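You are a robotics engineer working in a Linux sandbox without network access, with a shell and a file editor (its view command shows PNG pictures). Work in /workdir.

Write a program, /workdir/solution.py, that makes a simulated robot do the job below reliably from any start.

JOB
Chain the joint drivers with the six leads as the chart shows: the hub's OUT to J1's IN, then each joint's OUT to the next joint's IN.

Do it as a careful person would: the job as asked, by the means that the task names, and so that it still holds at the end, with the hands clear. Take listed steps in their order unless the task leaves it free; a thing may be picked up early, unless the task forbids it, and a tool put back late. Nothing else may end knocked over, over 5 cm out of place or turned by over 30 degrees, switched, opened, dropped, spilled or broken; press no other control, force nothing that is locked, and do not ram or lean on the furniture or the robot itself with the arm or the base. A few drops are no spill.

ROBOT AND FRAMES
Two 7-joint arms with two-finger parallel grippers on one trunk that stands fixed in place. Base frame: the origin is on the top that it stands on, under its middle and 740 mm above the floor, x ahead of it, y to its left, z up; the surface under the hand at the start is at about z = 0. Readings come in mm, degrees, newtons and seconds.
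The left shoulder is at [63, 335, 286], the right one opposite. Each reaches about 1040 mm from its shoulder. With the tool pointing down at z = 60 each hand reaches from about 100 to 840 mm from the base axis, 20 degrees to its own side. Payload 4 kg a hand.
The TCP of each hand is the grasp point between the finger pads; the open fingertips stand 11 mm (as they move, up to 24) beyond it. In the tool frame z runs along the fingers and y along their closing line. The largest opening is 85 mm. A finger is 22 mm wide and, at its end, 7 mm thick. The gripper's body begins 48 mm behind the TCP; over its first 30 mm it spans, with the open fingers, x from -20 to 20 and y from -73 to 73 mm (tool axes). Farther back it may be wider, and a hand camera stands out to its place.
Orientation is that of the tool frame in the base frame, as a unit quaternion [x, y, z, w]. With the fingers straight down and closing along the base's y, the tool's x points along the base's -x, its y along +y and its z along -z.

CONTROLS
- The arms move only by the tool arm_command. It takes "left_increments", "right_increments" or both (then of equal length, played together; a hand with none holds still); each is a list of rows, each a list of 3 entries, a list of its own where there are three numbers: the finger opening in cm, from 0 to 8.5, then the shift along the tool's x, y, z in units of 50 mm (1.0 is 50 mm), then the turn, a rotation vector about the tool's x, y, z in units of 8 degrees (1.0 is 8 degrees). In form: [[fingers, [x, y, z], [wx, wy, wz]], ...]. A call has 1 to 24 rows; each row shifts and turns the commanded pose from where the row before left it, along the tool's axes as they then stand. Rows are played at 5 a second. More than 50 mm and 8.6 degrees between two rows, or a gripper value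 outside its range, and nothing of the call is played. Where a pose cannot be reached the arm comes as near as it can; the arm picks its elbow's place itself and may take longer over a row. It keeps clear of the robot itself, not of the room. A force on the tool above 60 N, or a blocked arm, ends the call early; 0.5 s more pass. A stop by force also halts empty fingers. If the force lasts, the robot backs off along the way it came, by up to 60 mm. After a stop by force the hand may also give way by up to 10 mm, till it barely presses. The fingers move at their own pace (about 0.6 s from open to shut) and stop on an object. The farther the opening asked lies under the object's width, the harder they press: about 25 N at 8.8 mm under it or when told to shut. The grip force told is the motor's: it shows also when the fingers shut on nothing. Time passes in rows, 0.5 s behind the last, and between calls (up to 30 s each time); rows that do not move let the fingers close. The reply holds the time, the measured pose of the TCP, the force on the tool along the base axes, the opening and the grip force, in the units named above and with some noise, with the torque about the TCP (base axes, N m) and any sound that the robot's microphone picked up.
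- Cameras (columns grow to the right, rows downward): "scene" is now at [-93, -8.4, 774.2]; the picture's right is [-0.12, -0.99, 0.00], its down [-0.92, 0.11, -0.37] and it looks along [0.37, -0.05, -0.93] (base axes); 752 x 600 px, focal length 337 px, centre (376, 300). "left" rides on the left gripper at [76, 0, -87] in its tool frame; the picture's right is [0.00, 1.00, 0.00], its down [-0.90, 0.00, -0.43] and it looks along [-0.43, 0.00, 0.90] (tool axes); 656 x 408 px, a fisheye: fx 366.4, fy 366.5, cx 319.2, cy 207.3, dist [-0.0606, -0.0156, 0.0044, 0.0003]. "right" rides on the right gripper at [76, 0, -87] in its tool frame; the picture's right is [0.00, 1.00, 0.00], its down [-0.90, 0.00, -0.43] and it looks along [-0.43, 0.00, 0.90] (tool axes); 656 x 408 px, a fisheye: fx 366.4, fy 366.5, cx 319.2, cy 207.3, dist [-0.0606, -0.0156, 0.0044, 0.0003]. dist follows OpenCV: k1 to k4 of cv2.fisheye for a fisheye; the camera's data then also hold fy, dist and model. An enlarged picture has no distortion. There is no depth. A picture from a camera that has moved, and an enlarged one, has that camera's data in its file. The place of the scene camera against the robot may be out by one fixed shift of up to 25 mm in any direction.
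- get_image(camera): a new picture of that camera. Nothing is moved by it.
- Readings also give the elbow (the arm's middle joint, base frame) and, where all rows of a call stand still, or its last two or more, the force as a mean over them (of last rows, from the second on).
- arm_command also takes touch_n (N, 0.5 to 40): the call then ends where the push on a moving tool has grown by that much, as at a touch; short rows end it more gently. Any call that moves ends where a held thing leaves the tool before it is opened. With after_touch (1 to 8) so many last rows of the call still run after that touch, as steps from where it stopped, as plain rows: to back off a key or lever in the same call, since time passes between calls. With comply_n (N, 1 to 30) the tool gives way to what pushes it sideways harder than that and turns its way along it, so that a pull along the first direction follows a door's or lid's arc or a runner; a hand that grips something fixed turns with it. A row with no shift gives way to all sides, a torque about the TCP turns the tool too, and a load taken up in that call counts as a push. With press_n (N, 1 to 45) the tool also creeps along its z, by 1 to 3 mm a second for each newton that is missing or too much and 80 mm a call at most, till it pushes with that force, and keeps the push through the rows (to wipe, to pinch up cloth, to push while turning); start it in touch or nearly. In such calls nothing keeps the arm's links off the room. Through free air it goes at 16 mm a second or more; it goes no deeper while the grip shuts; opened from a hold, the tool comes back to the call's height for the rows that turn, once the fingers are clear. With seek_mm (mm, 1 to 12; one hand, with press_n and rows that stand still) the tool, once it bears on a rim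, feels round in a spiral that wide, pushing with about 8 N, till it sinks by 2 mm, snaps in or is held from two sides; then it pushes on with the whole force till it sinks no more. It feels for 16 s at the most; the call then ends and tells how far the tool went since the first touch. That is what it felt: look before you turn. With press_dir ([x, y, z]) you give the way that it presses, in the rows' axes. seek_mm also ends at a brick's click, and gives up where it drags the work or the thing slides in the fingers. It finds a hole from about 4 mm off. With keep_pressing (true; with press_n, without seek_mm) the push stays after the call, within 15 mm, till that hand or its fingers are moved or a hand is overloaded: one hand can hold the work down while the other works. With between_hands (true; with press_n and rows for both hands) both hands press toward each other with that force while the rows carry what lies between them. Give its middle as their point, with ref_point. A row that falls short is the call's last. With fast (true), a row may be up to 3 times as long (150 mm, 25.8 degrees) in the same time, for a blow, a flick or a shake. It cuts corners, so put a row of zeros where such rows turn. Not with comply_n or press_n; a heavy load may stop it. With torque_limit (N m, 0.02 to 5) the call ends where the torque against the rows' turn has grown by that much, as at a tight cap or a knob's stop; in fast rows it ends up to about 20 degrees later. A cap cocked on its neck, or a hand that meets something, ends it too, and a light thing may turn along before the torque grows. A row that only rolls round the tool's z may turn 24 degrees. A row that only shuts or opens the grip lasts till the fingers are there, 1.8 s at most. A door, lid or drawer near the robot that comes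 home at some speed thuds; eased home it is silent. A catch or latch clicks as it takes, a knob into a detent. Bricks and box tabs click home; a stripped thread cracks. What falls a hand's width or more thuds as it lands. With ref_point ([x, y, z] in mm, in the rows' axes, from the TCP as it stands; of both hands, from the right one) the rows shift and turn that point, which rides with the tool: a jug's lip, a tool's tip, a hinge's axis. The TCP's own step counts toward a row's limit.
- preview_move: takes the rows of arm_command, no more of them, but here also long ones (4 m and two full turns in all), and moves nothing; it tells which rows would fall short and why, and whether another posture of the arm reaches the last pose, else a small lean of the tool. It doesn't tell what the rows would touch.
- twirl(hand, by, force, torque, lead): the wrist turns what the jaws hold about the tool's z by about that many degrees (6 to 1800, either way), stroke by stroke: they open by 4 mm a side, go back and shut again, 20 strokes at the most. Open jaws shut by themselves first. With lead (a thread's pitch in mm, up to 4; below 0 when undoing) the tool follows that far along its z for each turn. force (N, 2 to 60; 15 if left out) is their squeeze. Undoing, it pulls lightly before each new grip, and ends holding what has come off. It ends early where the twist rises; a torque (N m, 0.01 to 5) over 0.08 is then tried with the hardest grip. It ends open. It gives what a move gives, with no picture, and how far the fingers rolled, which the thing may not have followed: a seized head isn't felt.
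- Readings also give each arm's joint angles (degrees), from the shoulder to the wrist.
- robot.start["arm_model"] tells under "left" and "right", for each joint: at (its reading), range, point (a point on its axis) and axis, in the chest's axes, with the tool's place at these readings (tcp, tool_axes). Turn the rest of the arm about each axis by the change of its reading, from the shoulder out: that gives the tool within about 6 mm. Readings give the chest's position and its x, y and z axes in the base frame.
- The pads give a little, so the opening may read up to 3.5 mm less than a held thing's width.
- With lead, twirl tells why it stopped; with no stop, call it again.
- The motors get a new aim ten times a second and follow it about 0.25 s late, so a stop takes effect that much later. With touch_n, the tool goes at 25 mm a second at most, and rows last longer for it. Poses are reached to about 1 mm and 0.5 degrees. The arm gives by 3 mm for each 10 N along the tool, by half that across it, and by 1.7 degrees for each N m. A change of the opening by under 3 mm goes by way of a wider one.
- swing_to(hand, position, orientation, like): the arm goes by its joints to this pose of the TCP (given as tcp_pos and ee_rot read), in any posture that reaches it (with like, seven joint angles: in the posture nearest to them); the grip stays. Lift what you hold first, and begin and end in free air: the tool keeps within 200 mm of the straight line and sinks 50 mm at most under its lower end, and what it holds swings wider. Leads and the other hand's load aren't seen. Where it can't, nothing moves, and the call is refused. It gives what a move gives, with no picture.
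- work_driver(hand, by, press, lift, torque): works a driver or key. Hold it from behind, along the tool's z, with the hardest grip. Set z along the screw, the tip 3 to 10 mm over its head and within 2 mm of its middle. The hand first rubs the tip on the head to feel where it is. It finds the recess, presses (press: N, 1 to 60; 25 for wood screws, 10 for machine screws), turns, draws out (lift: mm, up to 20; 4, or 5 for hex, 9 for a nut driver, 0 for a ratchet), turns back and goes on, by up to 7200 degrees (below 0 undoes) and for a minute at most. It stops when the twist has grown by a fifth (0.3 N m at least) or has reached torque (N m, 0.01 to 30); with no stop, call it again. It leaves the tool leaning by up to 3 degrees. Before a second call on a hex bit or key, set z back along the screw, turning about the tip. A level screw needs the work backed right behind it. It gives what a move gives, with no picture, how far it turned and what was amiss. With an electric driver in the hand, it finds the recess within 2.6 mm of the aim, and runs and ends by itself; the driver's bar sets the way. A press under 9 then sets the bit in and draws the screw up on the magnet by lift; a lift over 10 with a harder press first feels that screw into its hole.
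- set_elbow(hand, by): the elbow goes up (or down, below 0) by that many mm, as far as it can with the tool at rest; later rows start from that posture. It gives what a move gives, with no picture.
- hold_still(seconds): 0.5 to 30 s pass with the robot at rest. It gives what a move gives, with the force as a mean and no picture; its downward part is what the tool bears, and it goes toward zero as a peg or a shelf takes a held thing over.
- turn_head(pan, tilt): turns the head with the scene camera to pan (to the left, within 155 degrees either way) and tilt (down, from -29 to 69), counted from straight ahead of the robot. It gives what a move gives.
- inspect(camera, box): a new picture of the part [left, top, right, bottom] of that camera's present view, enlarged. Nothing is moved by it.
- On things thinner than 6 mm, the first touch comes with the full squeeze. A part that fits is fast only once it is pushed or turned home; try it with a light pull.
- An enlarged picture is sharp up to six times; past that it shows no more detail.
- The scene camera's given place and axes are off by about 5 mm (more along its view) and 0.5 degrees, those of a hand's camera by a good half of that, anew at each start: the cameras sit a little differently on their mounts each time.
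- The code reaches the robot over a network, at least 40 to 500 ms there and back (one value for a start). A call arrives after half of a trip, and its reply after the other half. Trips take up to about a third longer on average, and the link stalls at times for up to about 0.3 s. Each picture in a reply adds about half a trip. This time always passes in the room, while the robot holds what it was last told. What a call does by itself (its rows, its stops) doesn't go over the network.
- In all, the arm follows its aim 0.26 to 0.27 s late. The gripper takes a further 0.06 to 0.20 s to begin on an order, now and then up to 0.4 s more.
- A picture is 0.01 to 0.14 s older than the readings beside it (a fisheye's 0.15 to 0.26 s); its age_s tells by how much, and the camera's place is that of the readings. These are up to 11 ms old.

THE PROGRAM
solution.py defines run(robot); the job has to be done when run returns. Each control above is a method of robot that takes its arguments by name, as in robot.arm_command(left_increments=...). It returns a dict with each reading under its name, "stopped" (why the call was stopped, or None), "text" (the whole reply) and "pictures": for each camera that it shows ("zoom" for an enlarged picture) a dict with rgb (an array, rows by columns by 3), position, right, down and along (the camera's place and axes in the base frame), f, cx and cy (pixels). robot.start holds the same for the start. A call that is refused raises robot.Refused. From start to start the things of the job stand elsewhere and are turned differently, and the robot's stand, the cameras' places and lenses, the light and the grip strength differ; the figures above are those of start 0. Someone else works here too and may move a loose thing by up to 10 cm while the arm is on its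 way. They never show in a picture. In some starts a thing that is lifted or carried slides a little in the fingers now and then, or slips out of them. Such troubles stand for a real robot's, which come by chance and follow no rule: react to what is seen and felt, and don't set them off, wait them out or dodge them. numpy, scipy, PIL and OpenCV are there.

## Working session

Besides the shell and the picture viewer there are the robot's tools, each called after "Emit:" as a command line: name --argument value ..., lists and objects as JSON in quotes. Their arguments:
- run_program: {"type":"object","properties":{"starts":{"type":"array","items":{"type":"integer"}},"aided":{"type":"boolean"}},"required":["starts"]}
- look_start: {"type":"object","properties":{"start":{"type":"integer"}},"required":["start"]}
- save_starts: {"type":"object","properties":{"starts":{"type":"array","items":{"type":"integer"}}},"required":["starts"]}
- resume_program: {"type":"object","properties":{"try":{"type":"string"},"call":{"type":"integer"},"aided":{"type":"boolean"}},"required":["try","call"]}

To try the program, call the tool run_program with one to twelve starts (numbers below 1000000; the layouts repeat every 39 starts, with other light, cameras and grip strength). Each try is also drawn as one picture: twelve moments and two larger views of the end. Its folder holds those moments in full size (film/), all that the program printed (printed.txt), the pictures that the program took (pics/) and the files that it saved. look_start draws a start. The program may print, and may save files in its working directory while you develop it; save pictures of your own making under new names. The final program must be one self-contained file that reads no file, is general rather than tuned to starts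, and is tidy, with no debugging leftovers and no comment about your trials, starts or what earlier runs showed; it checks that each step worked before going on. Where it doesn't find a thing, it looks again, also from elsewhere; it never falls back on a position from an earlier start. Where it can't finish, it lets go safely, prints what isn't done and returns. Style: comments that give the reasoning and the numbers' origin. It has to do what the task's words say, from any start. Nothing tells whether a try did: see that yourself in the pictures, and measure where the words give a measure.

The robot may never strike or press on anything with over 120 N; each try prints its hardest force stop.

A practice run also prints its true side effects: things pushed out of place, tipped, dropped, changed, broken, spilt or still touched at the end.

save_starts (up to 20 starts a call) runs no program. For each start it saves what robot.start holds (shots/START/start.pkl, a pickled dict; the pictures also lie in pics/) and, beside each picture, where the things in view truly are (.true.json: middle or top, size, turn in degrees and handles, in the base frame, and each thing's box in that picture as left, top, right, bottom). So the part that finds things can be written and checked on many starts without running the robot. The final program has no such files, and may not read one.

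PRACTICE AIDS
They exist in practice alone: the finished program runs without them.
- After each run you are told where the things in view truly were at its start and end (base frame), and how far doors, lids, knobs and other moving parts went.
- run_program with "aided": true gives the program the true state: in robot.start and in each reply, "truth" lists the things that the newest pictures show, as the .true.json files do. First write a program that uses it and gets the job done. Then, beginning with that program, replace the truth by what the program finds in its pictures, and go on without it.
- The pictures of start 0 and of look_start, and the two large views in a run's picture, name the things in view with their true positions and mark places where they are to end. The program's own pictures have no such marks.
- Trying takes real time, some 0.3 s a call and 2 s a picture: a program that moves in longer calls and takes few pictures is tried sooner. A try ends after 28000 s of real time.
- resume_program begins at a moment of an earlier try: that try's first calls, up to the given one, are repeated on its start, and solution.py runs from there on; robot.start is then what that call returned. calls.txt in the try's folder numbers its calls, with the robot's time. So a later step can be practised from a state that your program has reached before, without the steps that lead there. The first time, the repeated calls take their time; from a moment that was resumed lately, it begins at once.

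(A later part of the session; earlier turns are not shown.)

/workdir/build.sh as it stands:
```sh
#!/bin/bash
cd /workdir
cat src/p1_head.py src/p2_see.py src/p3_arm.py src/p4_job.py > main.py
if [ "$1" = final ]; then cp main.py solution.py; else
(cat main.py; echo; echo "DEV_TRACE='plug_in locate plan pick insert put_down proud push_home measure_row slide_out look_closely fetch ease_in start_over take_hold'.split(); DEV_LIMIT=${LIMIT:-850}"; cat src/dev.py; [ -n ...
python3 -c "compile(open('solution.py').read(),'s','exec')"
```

```bash
cd /workdir && sed -n 381,730p src/p4_job.py; cat src/dev.py
```

```text
                arm.go(grip.pose(goal), step=5, touch_n=7)
                return move._replace(plug=spot, handle=goal)
        return move

    def let_go(self):
        """Open just wide enough to clear the plug and draw back, feeling for a cable on a finger."""
        arm = self.arm
        arm.fingers(max(arm.opening, OPENING))
        goal = drawn_back(arm.pose, 60)
        for _ in range(3):
            if arm.go(goal, step=5, touch_n=5):
                return
            # Giving way to its pull slackens the cable, so that it drops off the opened fingers.
            pull = arm.reading("contact_force") * (1, 1, 0)
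            give = 12 * pull / max(np.linalg.norm(pull), 1.0)
            arm.opening = 45.0
            arm.go(shifted(arm.pose, give), step=4, touch_n=7)
            goal = shifted(goal, give)
        arm.go(goal, step=5)

    def insert(self, grip, socket):
        """Push the held plug, which stands before the socket, home. True if it snapped in."""
        arm, before = self.arm, self.before(socket)
        self.heard("snap")
        # A cable that runs over another lead lifts its plug's tail, so a nose that points down is allowed for
        # first. The tip of such a nose lay 2 mm low, on the bench; that of one which lay on something was high.
        for tilt, rise, seek in ((0, 0, None), (0, 2, 4), (9, 0, 8), (-9, -5, 5)):
            pose = pivoted(grip.pose(before), before, "y", -tilt)
            pose = shifted(pose if not tilt or arm.allows(pose) else grip.pose(before), [0, 0, rise])
            arm.go(pose, step=4)
            # The nose rubs with about 11 N and latches below 20 N.
            arm.press(self.row.ahead, 22, 2.4, **({"seek_mm": seek} if seek else {}))
            # The nose meets the box after 5 mm.
            entered = (arm.point - pose.point) @ self.row.ahead > 9
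            if self.heard("snap") or entered and self.ease_in(grip, socket):
                return True
            arm.go(pose, step=4)
            if entered:
                break
        return False

    def ease_in(self, grip, socket):
        """Free a nose that has wedged part way in, as one does that is over 5 degrees askew. True if it snaps."""
        arm, home = self.arm, self.row.seated(socket)
        # Rocked the one way, the plug lines up; rocked the other way, the socket turns it in the pads.
        for angle in (-11, 11):
            rocked = (pivoted(arm.pose, drawn_out(home, NOSE[1]), "y", share * angle) for share in (1, 0.5))
            pose = next(filter(arm.allows, rocked), None)
            if pose is not None:
                arm.press(self.row.ahead, 24, 0.8, [pose, arm.pose])
                if self.heard("snap"):
                    return True
        # At this force it creeps in the pads, which leaves it free to line up.
        arm.press(self.row.ahead, 38, 1.6)
        if self.heard("snap"):
            return True
        # By now it has crept so far that the hand meets the box. The socket holds it while the hand grips anew.
        arm.fingers(OPENING)
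        arm.go(grip.pose(drawn_out(home, 6)), step=4)
        arm.fingers(0.0)
        arm.press(self.row.ahead, 24, 2.0)
        return self.heard("snap")

    def put_down(self, move, clutter, twin, roll=0):
        """Lay the held plug on a free spot from which one grip takes it on to the socket.

        The twin is the lead's other plug. With a roll, the plug is turned about its length on the way.
        """
        _, arm, plug, handle, socket, grip, _ = move
        link = next(link for link in LINKS if socket in link)
        side = np.sign(self.row.seated(socket).y - self.span(link).mean())
        anchor = twin if any(end in self.seated for end in link) else None

        def descent(spot, lean):
            # A rolled hand's lower finger hangs 10 mm under the plug.
            levels = (spot._replace(z=z) for z in (self.CARRY_Z, LYING_Z + (11 if roll else 1)))
            return [pivoted(lean.pose(level), level, "x", roll) for level in levels]

        def cost(spot):
            # Crossing its twin would twist the lead, and crossing other leads may wind it round them.
            crossed = max(0.0, (90 if anchor else 40) - side * (spot.y - twin.y)) / 3 + clutter.crossed(spot) / 30
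            again = sum(5 * (gap(spot, other) < 25) for other in self.laid if other.colour == plug.colour)
            return self.handiness(spot, socket) + clutter.crowding(spot) + crossed + again + gap(spot, plug) / 60

        # A hand that leans steeply, as it must by the mast, would meet the boxes; it rights itself on the way.
        leans = [grip] + [grip._replace(pitch=pitch) for pitch in (22, 10) if 0 < grip.pitch - pitch <= 30]
        # The cable between the boots is about 300 mm long.
        options = [(cost(spot) + (grip.pitch - lean.pitch) / 15, spot, lean)
                   for spot in self.spots(plug.colour, anchor) + [drawn_out(clutter.plug, 15)] for lean in leans
                   if max(gap(spot, plug), gap(spot, twin)) < 220 and self.gets_at(arm, lean, spot)
                   and all(arm.may_reach(pose) and is_clear(pose, self.row, self.seated) for pose in descent(spot, lean))]
        for _, spot, lean in sorted(options)[:25] + [(0, handle, grip)]:
            across = [self.carry(grip, handle, spot)[0], lean.pose(spot._replace(z=self.CARRY_Z))]
            down = descent(spot, lean)
            if arm.allows(*across, *down) and is_clear(down[-1], self.row, self.seated):
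                # Fingers that stand too wide may hold another lead's cable as well.
                arm.go(*across, down[0], **({"step": 5, "touch_n": 7} if roll else {"step": 20}))
                arm.go(down[1], step=5, touch_n=5)
                self.loose[plug.colour] = [spot]
                self.laid.append(spot)
                return
        if roll:
            self.put_down(move, clutter, twin)

    def fetch(self, move, link):
        """Lift a whole lead by the held plug, carry it over the others and let it down by its link.

        If the move is direct, the plug itself stays in the air, and the move from there on is returned.
        """
        _, arm, plug, handle, socket, grip, direct = move
        other, self.hands, self.effort = link[socket == link[0]], self.arms, 0.0
        side = np.sign(self.row.aside(other) - self.row.aside(socket))
        # With the inner socket filled first, the other plug would be pushed toward an arm's foot.
        direct = direct and side * self.span(link).mean() < 0

        def landings(spot):
            """Where the plugs come to lie: the lead takes its U again, and that springs back and round."""
            ends = [(other, 55, 98, 52)] if direct else [(other, 92, 58, 37), (socket, 18, 6, 20)]
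            return [(spot._replace(x=spot.x - back, y=spot.y + side * aside, heading=spot.heading + side * angle), goal)
                    for goal, back, aside, angle in ends]

        def cost(spot):
            total = sum(self.handiness(*landing) for landing in landings(spot))
            # The U's legs come down 46 mm apart, and should keep 50 mm from the seated plugs. Other leads' loops
            # begin 100 mm from the boxes, and beyond the row's ends there may be no bench.
            for leg, goal in [(spot._replace(y=spot.y + 46 * side), other)] + [(spot, socket)] * (not direct):
                ahead, left, _ = self.row.local(place(leg))
                total += (sum(max(0.0, 50 - abs(left - self.row.aside(s))) for s in self.seated)
                          + max(0.0, -55 - ahead) / 4 + max(0.0, abs(left) - 330) + gap(leg, self.before(goal)) / 60)
            return total

        def descents(spot):
            # The hanging plug meets the bench first, and must not swing onto the boxes.
            over = [grip.pose(drawn_out(spot, 25)._replace(z=z)) for z in (self.FETCH_Z, 250)]
            if direct:
                return [over + [grip.pose(self.before(socket)._replace(y=spot.y, z=self.CARRY_Z))]]
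            # A plug that is only let go may as well hang its nose, if the arm has to lean more than it did.
            leans = [grip._replace(pitch=grip.pitch + more) for more in (0, 10, 20, 30)]
            return [over + [lean.pose(spot._replace(z=z)) for z in (self.CARRY_Z, LYING_Z + 1)]
                    for lean in leans if self.gets_at(arm, lean, spot)]

        options = [(spot, path) for spot in self.spots(plug.colour) if gap(spot, self.before(socket)) < 200
                   for path in descents(spot) if all(map(arm.may_reach, path))]
        top = plug._replace(x=200, y=np.clip(plug.y, -170, 170), z=self.FETCH_Z, heading=0)
        lift = [self.carry(grip, handle, top)[0], grip.pose(top)]
        for spot, path in sorted(options, key=lambda option: cost(option[0]))[:40]:
            if not arm.allows(*lift, *path):
                continue
            if not arm.go(*lift, step=5, touch_n=7):
                # The lead has caught on another one.
                arm.go(lift[0], grip.pose(handle._replace(z=LYING_Z + 3)), step=5, touch_n=7)
                return None
            self.loose[plug.colour] = [end for end, _ in landings(spot)]
            arm.go(path[0], step=12)
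            arm.play(arm.still(10))
            arm.go(*path[1:3], step=12)
            if direct:
                low = self.before(socket)._replace(colour=plug.colour, y=spot.y, z=self.CARRY_Z)
                return move._replace(plug=low, handle=low)
            arm.go(path[3], step=5, touch_n=5)
            break
        return None

    def plug_in(self, link):
        """One attempt to get one more end of this link's lead into its socket."""
        colour = self.leads[link]
        plugs, survey = self.locate(colour)
        far = self.travel(link, colour) > self.FAR and not any(socket in self.seated for socket in link)
        # Only the arm on the link's own side reaches high enough over it to let a whole lead down.
        self.hands = [arm for arm in self.arms if not far or arm.side * self.span(link).mean() > 0]
        # Hanging also undoes a twist or a heap.
        whole = far or self.effort > self.PATIENCE
        planned, _ = self.plan([(self.clutter(survey, plug), socket, cost)
                                for plug, socket, cost in self.pairings(plugs, link, far)])
        self.effort += planned.cost + 5
        around = self.clutter(survey, planned.plug)
        clutter = self.look_closely(planned.plug)
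        if clutter is None:
            if not any(gap(move.plug, planned.plug) < 5 for move in self.tried):
                self.tried.append(planned)
                return
            # It hasn't been moved, as two surveys agree; the close view just doesn't show it.
            clutter = around
        try:
            move, way = self.plan([(clutter, planned.socket, 0.0)])
        except GaveUp:
            # The survey showed more of the cable.
            clutter = around
            move, way = self.plan([(clutter, planned.socket, 0.0)])
        self.tried.append(move)
        twins = [plug for plug in plugs if plug is not planned.plug]
        twin = (twins + [self.row.seated(s) for s in link if s != move.socket])[0]
        move = self.pick(move, way)
        self.finish(move, move is not None and self.deliver(move, link, whole, twin, clutter, around))

    def finish(self, move, snapped):
        self.let_go()
        if snapped:
            self.seated[move.socket], self.effort = move.plug.colour, 0.0
            self.check([move.socket])

    def deliver(self, move, link, whole, twin, clutter, around):
        """Take the plug that has just been gripped to its socket, or else to a handier place. True if it is in.

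        Whole tells whether all of the lead is to be lifted on the way.
        """
        arm, grip, colour = move.arm, move.grip, move.plug.colour
        upright = not grip.on_body or 13.9 < arm.width < 16.5
        direct = move.direct and upright
        # A far lead that is merely dropped by its link lies in a heap, so a few moves are spent on getting a grip
        # that goes right on into the socket.
        rather_wait = (whole and not direct and (self.pushing_grips(move.socket) or not grip.on_body)
                       and sum(other.plug.colour == colour for other in self.tried) <= 3)
        # A cable that lies over the plug would ride along, and a plug on a long stretch of cable would dangle.
        if clutter.covers(move.plug, grip.back) > 15 or grip.back > 50:
            move = self.slide_out(move, clutter)
            self.loose[colour] = [move.plug]
            if not grip.on_body or rather_wait:
                return False
        if whole and not rather_wait:
            move = self.fetch(move._replace(direct=direct), link)
            if move is None:
                return False
        elif not upright:
            # A lead whose bend stands on edge holds its plugs on their sides. It topples one way or the other.
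            self.rolls += 1
            self.effort += 20
            self.put_down(move, around, twin, roll=45 * (-1) ** self.rolls)
            return False
        elif not move.direct:
            self.put_down(move, around, twin)
            return False
        if self.take_to_socket(move):
            return True
        if arm.width > 1.0:
            here = self.before(move.socket)._replace(colour=colour)
            self.put_down(move._replace(plug=here, handle=here), around, self.loose[colour][0] if whole else twin)
        return False

    def take_to_socket(self, move):
        """Carry the held plug to its socket and push it home. True if it snapped in."""
        arm, grip, before = move.arm, move.grip, self.before(move.socket)
        *across, _ = self.carry(grip, move.handle, before)
        return (arm.go(*across, step=20) and arm.go(grip.pose(before), step=5, touch_n=7)
                and arm.width > 10 and self.insert(grip, move.socket))

    def take_hold(self, socket, out, first):
        """Shut the fingers on a plug that stands so many mm out of its socket. Returns the grip, or None."""
        plug = drawn_out(self.row.seated(socket), out)
        for arm, grip in product(sorted(self.arms, key=lambda a: a is not first), PUSHING_GRIPS):
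            if self.inserts(arm, grip, socket):
                self.use(arm)
                arm.opening = OPENING
                above, _, grasp = path = self.approach(grip, plug)
                way = arm.route(*path)
                if way is not None and arm.go(*way, above):
                    arm.go(grasp, step=5, touch_n=6)
                    arm.fingers(0.0)
                    return grip if arm.width > 12 else None
        return None

    def push_home(self, socket, out):
        """Press in a plug that stands out of its socket by so many mm. True if it is home."""
        grip, home = self.take_hold(socket, out, self.arm), False
        if grip is not None:
            self.heard("snap")
            self.arm.press(self.row.ahead, 22, 2.0)
            # One that only seemed to stand out doesn't snap. If in doubt it is drawn out and put in anew.
            home = self.heard("snap") or out < 6
            if not home:
                self.draw_out(grip, socket)
                home = self.insert(grip, socket)
        self.let_go()
        return home

    def draw_out(self, grip, socket):
        self.arm.go(grip.pose(self.before(socket)), step=3)
        # This pop is no mishap.
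        self.heard("pop")

    def start_over(self, link):
        """Pull out a lead's first plug and lift the lead by it, to free the second one from where it is stuck."""
        socket = next(socket for socket in link if socket in self.seated)
        self.effort = 0.0
        grip = self.take_hold(socket, 0.0, max(self.arms, key=lambda arm: arm.side * self.span(link).mean()))
        move = None
        if grip is not None:
            plug = self.before(socket)._replace(colour=self.seated.pop(socket))
            self.draw_out(grip, socket)
            move = self.fetch(Move(0.0, self.arm, plug, plug, socket, grip, True), link)
        self.finish(move, move is not None and self.take_to_socket(move))

    def check(self, sockets, popped=False):
        """Look at these seated plugs; press in one that stands out and strike off one that is gone."""
        # A white plug mirrors its box and may seem 7 mm out, so unless something has popped, its snap counts for more.
        limit, picture, middle = 3 if popped else 8, None, np.inf
        for socket in sorted(sockets, key=self.row.aside):
            aside, colour = self.row.aside(socket), self.seated[socket]
            if abs(aside - middle) > 60:
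                middle = aside + (50 if len(sockets) > 1 else 0)
                picture = self.look_at_row(middle)
            out = self.proud(picture, socket, colour)
            if out is None or out > limit:
                out = self.proud(self.look_at_row(aside, 130), socket, colour)
            if (out is None or out > limit) and not self.push_home(socket, out or 0.0):
                del self.seated[socket]

    def open_links(self):
        return [link for link in LINKS if not all(socket in self.seated for socket in link)]

    def work(self):
        for arm in self.arms[::-1]:
            arm.park()
        self.find_things()
        attempts = dict.fromkeys(LINKS, 0)
        while self.open_links():
            link = self.open_links()[0]
            if link not in self.leads:
                self.leads[link] = self.choose_lead(link)
            attempts[link] += 1
            if attempts[link] > 40:
                raise GaveUp(f"the {self.leads[link]} lead won't go in")
            half_in = any(socket in self.seated for socket in link)
            try:
                if half_in and self.effort > self.PATIENCE:
                    self.start_over(link)
                else:
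                    self.plug_in(link)
            except GaveUp:
                if not half_in or self.effort == np.inf:
                    raise
                self.effort = np.inf
            # A plug that is pulled out pops.
            while self.heard("pop"):
                self.check(list(self.seated), popped=True)
            if not self.open_links():
                self.check(list(self.seated))


def run(robot):
    job = Job(robot)
    try:
        job.work()
    except (GaveUp, robot.Refused) as reason:
        print("Stopped:", reason)
    if job.arm is not None:
        job.let_go()
        job.arm.park()
    missing = [" ".join(socket) for link in LINKS for socket in link if socket not in job.seated]
    print("Not plugged: " + ", ".join(missing) if missing else "The chain is complete.")


# ======================= DEV ONLY =======================
import pickle, time, traceback, builtins
np.set_printoptions(precision=1, suppress=True, linewidth=250)
_LOG = open('dev.log', 'w')
def _log(*a):
    builtins.print(*a, file=_LOG, flush=True)
def print(*a):
    _log('PRINT', *a); builtins.print(*a)
def _f(v):
    if isinstance(v, Plug): return f'{(v.colour or "-")[:3]}({v.x:.1f},{v.y:.1f},{v.z:.0f},h{v.heading:.1f},s{v.score:.2f})'
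    if isinstance(v, Pose): return f'P({v.point[0]:.1f},{v.point[1]:.1f},{v.point[2]:.1f},y{v.yaw:.0f},p{v.pitch:.0f})'
    if isinstance(v, Move): return f'M({v.cost:.1f} {v.arm.hand} {_f(v.plug)} {v.socket} {_f(v.grip)} {v.direct})'
    if isinstance(v, Clutter): return 'C:' + _f(v.plug)
    if isinstance(v, Grip): return 'G'+str((*v[:3],v.wide))+(f'r{v.roll}' if v.roll else '')+(f'+{v.high:.1f}' if v.high else '')
    if isinstance(v, Arm): return v.hand
    if isinstance(v, (PlugFinder, Picture, Job)): return '_'
    if isinstance(v, Row): return f'Row({v.middle},{v.yaw:.2f})'
    if isinstance(v, (list, tuple)): return '[' + ' '.join(map(_f, v)) + ']'
    if isinstance(v, (float, np.floating)): return f'{v:.1f}'
    return str(v)
class _Robot:
    def __init__(s, r):
        s._r = r; s.start = r.start; s.Refused = r.Refused; s.n = 0; s.t = 0; s.stops = []; s.pops = 0; s.cut = False
    def __getattr__(s, name):
        fn = getattr(s._r, name)
        def call(**kw):
            s.n += 1
            if s.t > DEV_LIMIT and not s.cut:
                s.cut = True; raise s.Refused('dev time limit')
            try: r = fn(**kw)
            except s.Refused as e:
                _log(f'   #{s.n} {name} REFUSED {e}'); raise
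            h = kw.get('hand') or ('left' if 'left_increments' in kw else 'right')
            if 't' in r and h + '_tcp_pos' in r:
                s.t = r['t']
                extra = [l for l in r['text'].split('\n') if not l.startswith(('t:', 'left', 'right', 'chest', 'head'))]
                s.pops += 'pop' in r['text']
                _log(f'   #{s.n} t{r["t"]:.0f} {name[:5]} {h[0]}', {k: v for k, v in kw.items() if k in ('touch_n', 'press_n', 'seek_mm')} or '', np.array(r[h + '_tcp_pos']), 'F', np.array(r[h + '_contact_force']), 'w', r[h + '_grip_width'], 'q', np.round(r[h + '_joint angles']).astype(int), r['stopped'] or '', ' / '.join(extra)[:200])
            elif name == 'preview_move':
                _log(f'   #{s.n} preview {h[0]}', r['text'][:200].replace('\n', ' / '))
            else:
                _log(f'   #{s.n} {name} {kw}')
            return r
        return call
_count = {}
def _trace(cls, name):
    fn = getattr(cls, name)
    def w(*a, **k):
        _log('>', name, *map(_f, a[1:]), k or '')
        r = fn(*a, **k)
        _log('<', name, _f(r))
        _count[name] = _count.get(name, 0) + 1
        return r
    setattr(cls, name, w)
for _n in DEV_TRACE:
    if hasattr(Job, _n): _trace(Job, _n)
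_run = run
_init = Job.__init__
def _keep(self, robot):
    global _job
    _job = self; _init(self, robot)
Job.__init__ = _keep
def run(robot):
    r = _Robot(robot)
    try:
        _run(r)
    except Exception:
        _log(traceback.format_exc()); builtins.print(traceback.format_exc()[-600:])
    try:
        _log('ROW', _f(_job.row), [a.camera_error for a in _job.arms])
        z = robot.inspect(camera='scene', box=[200, 190, 560, 450])['pictures']['zoom']['rgb']
        cv2.imwrite('end.png', np.asarray(z)[:, :, ::-1])
    except Exception:
        _log(traceback.format_exc())
    builtins.print('seated', len(_job.seated), 'pops', r.pops, 't', int(r.t), *[f'{k}:{v}' for k, v in _count.items() if k in ('plug_in', 'insert', 'put_down', 'slide_out', 'push_home', 'fetch', 'start_over')], 'tried', len(_job.tried))
```

```bash
cd /workdir && ls runs | awk -F_start '{a[$1]=a[$1]" "$2"(L"$2%39")"} END{for(k in a) print k":"a[k]}' | sort | tail -12; cat src/p2_see.py | sed -n 1,240p
```

```text
017: 3(L3)
018: 9(L9)
019: 9(L9)
020: 0(L0) 12(L12) 18(L18) 2(L2) 21(L21) 25(L25) 27(L27) 31(L31) 36(L36) 4(L4) 5(L5) 9(L9)
021: 9(L9)
022: 0(L0) 12(L12)
023: 0(L0)
024: 0(L0)
025: 1(L1) 11(L11) 13(L13) 14(L14) 15(L15) 17(L17) 19(L19) 20(L20) 22(L22) 6(L6) 7(L7) 8(L8)
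026: 23(L23) 24(L24) 26(L26) 28(L28) 29(L29) 30(L30) 32(L32) 37(L37) 38(L38) 60(L21) 72(L33) 74(L35)
027: 113(L35) 26(L26) 29(L29) 38(L38) 40(L1) 43(L4) 47(L8) 48(L9) 49(L10) 52(L13) 71(L32) 99(L21)
028: 113(L35) 43(L4) 48(L9) 51(L12) 53(L14) 61(L22) 65(L26) 66(L27) 86(L8) 88(L10) 91(L13) 99(L21)
# ---------------------------------------------------------------------------- seeing

class Picture:
    """One picture with its camera; shift corrects the camera's given place."""

    def __init__(self, data, shift=(0.0, 0.0, 0.0)):
        self.data = data
        self.rgb = np.asarray(data["rgb"])
        self.eye = np.asarray(data["position"], float) + shift
        self.axes = np.array([data["right"], data["down"], data["along"]], float)

    def pixel(self, points):
        d = self.data
        x, y, z = np.moveaxis((np.asarray(points, float) - self.eye) @ self.axes.T, -1, 0)
        if d.get("dist") is None:
            scale = 1.0 / np.maximum(z, 1e-6)
        else:
            radius = np.maximum(np.hypot(x, y), 1e-9)
            angle = np.minimum(np.arctan2(radius, z), 1.3)
            scale = angle * np.polyval([*d["dist"][::-1], 1.0], angle ** 2) / radius
        return np.stack([d["cx"] + d["f"] * x * scale,
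                         d["cy"] + (d.get("fy") or d["f"]) * y * scale], -1)

    def sample(self, points):
        """The colours at a grid of points, and which of the points the picture shows."""
        uv = self.pixel(points).astype(np.float32)
        rgb = cv2.remap(self.rgb, uv[..., 0], uv[..., 1], cv2.INTER_LINEAR)
        height, width = self.rgb.shape[:2]
        seen = (uv >= 1).all(-1) & (uv[..., 0] < width - 2) & (uv[..., 1] < height - 2)
        return rgb.astype(np.float32), seen & rgb.any(-1)


class Plan:
    """A picture redrawn from straight above on a level plane: ahead is up, left is left."""

    def __init__(self, picture, middle, size, step, yaw=0.0):
        self.eye, self.step = picture.eye, step
        self.ahead, self.left = turn("z", yaw).T[:2]
        self.corner = np.asarray(middle, float) + (size[0] * self.ahead + size[1] * self.left) / 2
        rows, columns = np.mgrid[:int(size[0] / step) + 1, :int(size[1] / step) + 1]
        self.points = self.point(columns, rows)
        self.rgb, self.seen = picture.sample(self.points)

    def point(self, column, row):
        return self.corner - self.step * (np.multiply.outer(row, self.ahead)
                                          + np.multiply.outer(column, self.left))

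    def cell(self, points):
        """Where points at any height show in the plan, as (column, row)."""
        rays = np.asarray(points, float) - self.eye
        on_plane = self.eye + rays * ((self.corner[2] - self.eye[2]) / rays[..., 2:])
        return (self.corner - on_plane) @ np.array([self.left, self.ahead]).T / self.step

    def hide(self, points):
        """Leave out what lies within the outline of these points."""
        mask = np.zeros(self.seen.shape, np.uint8)
        cv2.fillConvexPoly(mask, cv2.convexHull(self.cell(points).round().astype(np.int32)), 1)
        self.seen &= mask == 0


def tint(rgb):
    """Two colour ratios and the brightness, as logarithms; the 6 calms the grain in the dark."""
    log = np.log(rgb + 6.0)
    return np.stack([log[..., 0] - log[..., 1], log[..., 2] - log[..., 1], log.mean(-1)], -1)


def wood_tint(picture, row):
    """The tint of the bench, which fills most of the strip in front of the boxes."""
    plan = Plan(picture, row.point(-120.0, 0.0, 0.0), (200, 700), 3.0, row.yaw)
    values = tint(plan.rgb[plan.seen])
    brownish = (values[:, 0] > 0.05) & (values[:, 0] < 0.4) & (values[:, 1] < -0.08)
    return np.median(values[brownish] if brownish.sum() > 50 else values, axis=0)


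def colour_shares(rgb, seen, wood):
    """For each colour, how surely each sample shows it (0 to 1)."""
    values = (tint(rgb) - wood).astype(np.float32)
    distances = []
    for pale, deep in np.array(list(COLOURS.values()), np.float32):
        offset, span = values[..., :2] - pale, deep - pale
        along = np.clip(offset @ span / (span @ span), 0, 1)
        distances.append(((offset - along[..., None] * span) ** 2).sum(-1))
    weights = np.exp((np.min(distances, axis=0) - distances) / (2 * 0.07 ** 2))
    shares = dict(zip(COLOURS, weights / weights.sum(0) * seen))
    # The fingers, the mast and the hub are as colourless as the white lead, but far darker.
    shares["white"] = shares["white"] * np.clip((values[..., 2] + 0.7) / 0.3, 0, 1)
    return shares


class Row:
    """The row of boxes: the middle of its front on the bench, its yaw, its labels from the left."""

    def __init__(self, middle, yaw, labels):
        self.middle, self.yaw, self.labels = np.array([*middle[:2], 0.0]), yaw, labels
        self.ahead = turn("z", yaw)[:, 0]

    def point(self, ahead, left, z):
        return self.middle + turn("z", self.yaw) @ [ahead, left, z]

    def local(self, point):
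        return (np.asarray(point) - self.middle) @ turn("z", self.yaw)

    def aside(self, socket):
        box, port = socket
        offset = 0.0 if box == "HUB" else SOCKET_ASIDE if port == "IN" else -SOCKET_ASIDE
        return (3 - self.labels.index(box)) * BOX_PITCH + offset

    def seated(self, socket, colour=None):
        """A plug as it sits when it is home in this socket."""
        return Plug(colour, *self.point(0.0, self.aside(socket), SOCKET_Z), self.yaw, 1.0)


def label_templates():
    lines = [line.split() for line in FONT.strip().splitlines()]
    hub, letter, *digits = [np.array([[c == "#" for c in line] for line in glyph], np.float32)
                            for glyph in zip(*lines)]
    # The hub's print is light on dark, the drivers' is dark on orange.
    images = [hub] + [1 - np.hstack([letter, digit]) for digit in digits]
    templates = []
    for image in images:
        margin = 30 - image.shape[1]
        image = np.pad(np.kron(image, np.ones((2, 2), np.float32)), ((1, 1), (margin, margin)),
                       constant_values=float(image is not hub))
        templates.append(cv2.GaussianBlur(image, (0, 0), 1.0))
    return templates


def read_row(picture):
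    """Find the seven labels in a scene picture. Returns a rough Row, or None."""
    templates = label_templates()
    for yaw in (0, 8, -8, 16, -16, 24, -24):
        plan = Plan(picture, (320.0, -50.0, BOX_TOP), (400, 1100), 1.0, yaw)
        red = plan.rgb[..., 0] * plan.seen
        matches = np.array([cv2.matchTemplate(red, t, cv2.TM_CCOEFF_NORMED) for t in templates])
        best, spots, scores = matches.max(0), [], []
        for _ in BOXES:
            r, c = np.unravel_index(best.argmax(), best.shape)
            spots.append(plan.point(c + 29.5, r + 16.5))
            scores.append(matches[:, max(r - 3, 0):r + 4, max(c - 5, 0):c + 6].max((1, 2)))
            best[max(r - 30, 0):r + 31, max(c - 55, 0):c + 56] = -1
        order = np.argsort(-np.array(spots) @ plan.left)
        spots, scores = np.array(spots)[order], np.array(scores)[order]
        # Each label occurs once, which settles look-alikes such as 5 and 6.
        slots, names = linear_sum_assignment(-scores)
        stride, middle = np.polyfit(3 - np.arange(7), spots, 1)
        astray = spots - middle - np.outer(3 - np.arange(7), stride)
        if (scores[slots, names].min() > 0.6 and np.abs(astray).max() < 6
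                and abs(np.linalg.norm(stride) - BOX_PITCH) < 6):
            yaw = np.degrees(np.arctan2(-stride[0], stride[1]))
            return Row(middle - LABEL_BEHIND_FACE * turn("z", yaw)[:, 0], yaw,
                       [BOXES[n] for n in names])
    return None


def mount_error(picture, tcp, axes):
    """How far a hand camera really is from its given place, in tool axes, or None.

    The shut fingers show as two grey strips with a dark seam 2 mm wide between them.
    The seam's end is a known point of the tool, so what it seems to be off is the camera's.
    """
    y, z = np.meshgrid(np.arange(-16, 16, 0.1), SEAM_END + np.arange(-28, 20, 0.1))
    rgb, _ = picture.sample(tcp + np.stack([np.full_like(y, PAD_HALF), y, z], -1) @ axes.T)
    light = tint(rgb)[..., 2]
    strip = cv2.blur(light, (41, 1))
    contrast = np.minimum(np.roll(strip, 31, 1), np.roll(strip, -31, 1)) - cv2.blur(light, (19, 1))
    column = 55 + contrast[:200, 55:-55].mean(0).argmax()
    level = np.median(contrast[:200, column])
    if level < 0.2:
        return None
    end = np.cumsum(np.clip(contrast[:, column], 0, level) - level / 2).argmax()
    error = np.array([0.0, -y[0, column], SEAM_END - z[end, 0]])
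    # One point tells nothing about a shift along the line of sight.
    return error - SIGHT * (error @ SIGHT) / (SIGHT @ SIGHT)


def find_sockets(picture, row):
    """The drivers' sockets in a picture taken from above the row, as {socket: place}.

    They show as dark rectangles on orange. The whole pattern is first slid over the
    picture, since the rough row may be 35 mm out; then each rectangle is centred.
    """
    here = row.local(picture.eye)
    plan = Plan(picture, row.point(0.0, here[1], SOCKET_Z), (120, 340), 0.25, row.yaw)
    light = np.log(plan.rgb[..., 0] + 6.0)
    slope = -here[0] / (here[2] - SOCKET_Z)
    size = (np.array([SOCKET_SIZE[0], SOCKET_SIZE[1] * slope]) / plan.step).astype(int) | 1
    inside = cv2.blur(light, tuple(size))
    sides = [np.roll(cv2.blur(light, box), sign * shift, axis) for sign in (-1, 1)
             for box, shift, axis in (((9, size[1]), size[0] // 2 + 8, 1), ((size[0], 5), size[1] // 2 + 5, 0))]
    darker = np.clip(np.min(sides, axis=0) - inside, 0, 1.5) * plan.seen
    sockets = [(box, port) for box in BOXES[1:] for port in ("IN", "OUT")
               if abs(row.aside((box, port)) - here[1]) < 120]
    if len(sockets) < 2:
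        return {}
    cells = [plan.cell(place(row.seated(s))).round().astype(int) for s in sockets]
    reach, wide = int(40 / plan.step), cv2.dilate(darker, np.ones((9, 9)))
    votes = sum(wide[r - reach:r + reach + 1, c - reach:c + reach + 1] for c, r in cells)
    slide = np.array(np.unravel_index(votes.argmax(), votes.shape))[::-1] - reach
    found = {}
    for socket, (c, r) in zip(sockets, cells + slide):
        patch = darker[r - 14:r + 15, c - 14:c + 15]
        if patch.max() > 0.3:
            rows, columns = np.nonzero(patch > 0.85 * patch.max())
            found[socket] = plan.point(c - 14 + columns.mean(), r - 14 + rows.mean())
    return found


def height_error(pictures, row):
    """How much higher than given the camera was for these pictures of the row: the boxes then look too narrow."""
    errors = []
    for picture in pictures:
        found = find_sockets(picture, row)
        errors += [(picture.eye[2] - SOCKET_Z) * (abs(row.aside(a) - row.aside(b)) / np.linalg.norm(found[a] - found[b]) - 1)
                   for a, b in combinations(found, 2) if a[0] != b[0]]
    return np.clip(np.median(errors), -12, 12) if len(errors) > 3 else 0.0


def fit_row(row, sightings):
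    """The row laid through (socket, place) pairs, or None if they are too few or over a third of them disagree."""
    for _ in range(len(sightings) // 3 if len(sightings) >= 8 else 0):
        asides = np.array([row.aside(socket) for socket, _ in sightings])
        places = np.array([point[:2] for _, point in sightings])
        stride = np.polyfit(asides, places, 1)[0]
        stride /= np.linalg.norm(stride)
        middles = places - np.outer(asides, stride)
        astray = np.linalg.norm(middles - np.median(middles, axis=0), axis=1)
        if astray.max() < 2.5:
            return Row(middles.mean(0), np.degrees(np.arctan2(-stride[0], stride[1])), row.labels)
        del sightings[astray.argmax()]
    return None


def corners(part):
    rear, front, rear_w, front_w, rear_h, front_h = part
    return np.array([(x, side * w, up * h) for x, w, h in ((rear, rear_w, rear_h), (front, front_w, front_h))
                     for side in (-1, 1) for up in (-1, 1)])


def on_plug(plug, points):
    """Points given in the plug's axes, in the base frame."""
```

```bash
cd /workdir && LIMIT=2000 ./build.sh && cp -r src bak/src_029 && tail -3 solution.py | cut -c1-100
```

```text
    except Exception:
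        _log(traceback.format_exc())
    builtins.print('seated', len(_job.seated), 'pops', r.pops, 't', int(r.t), *[f'{k}:{v}' for k, v 
```

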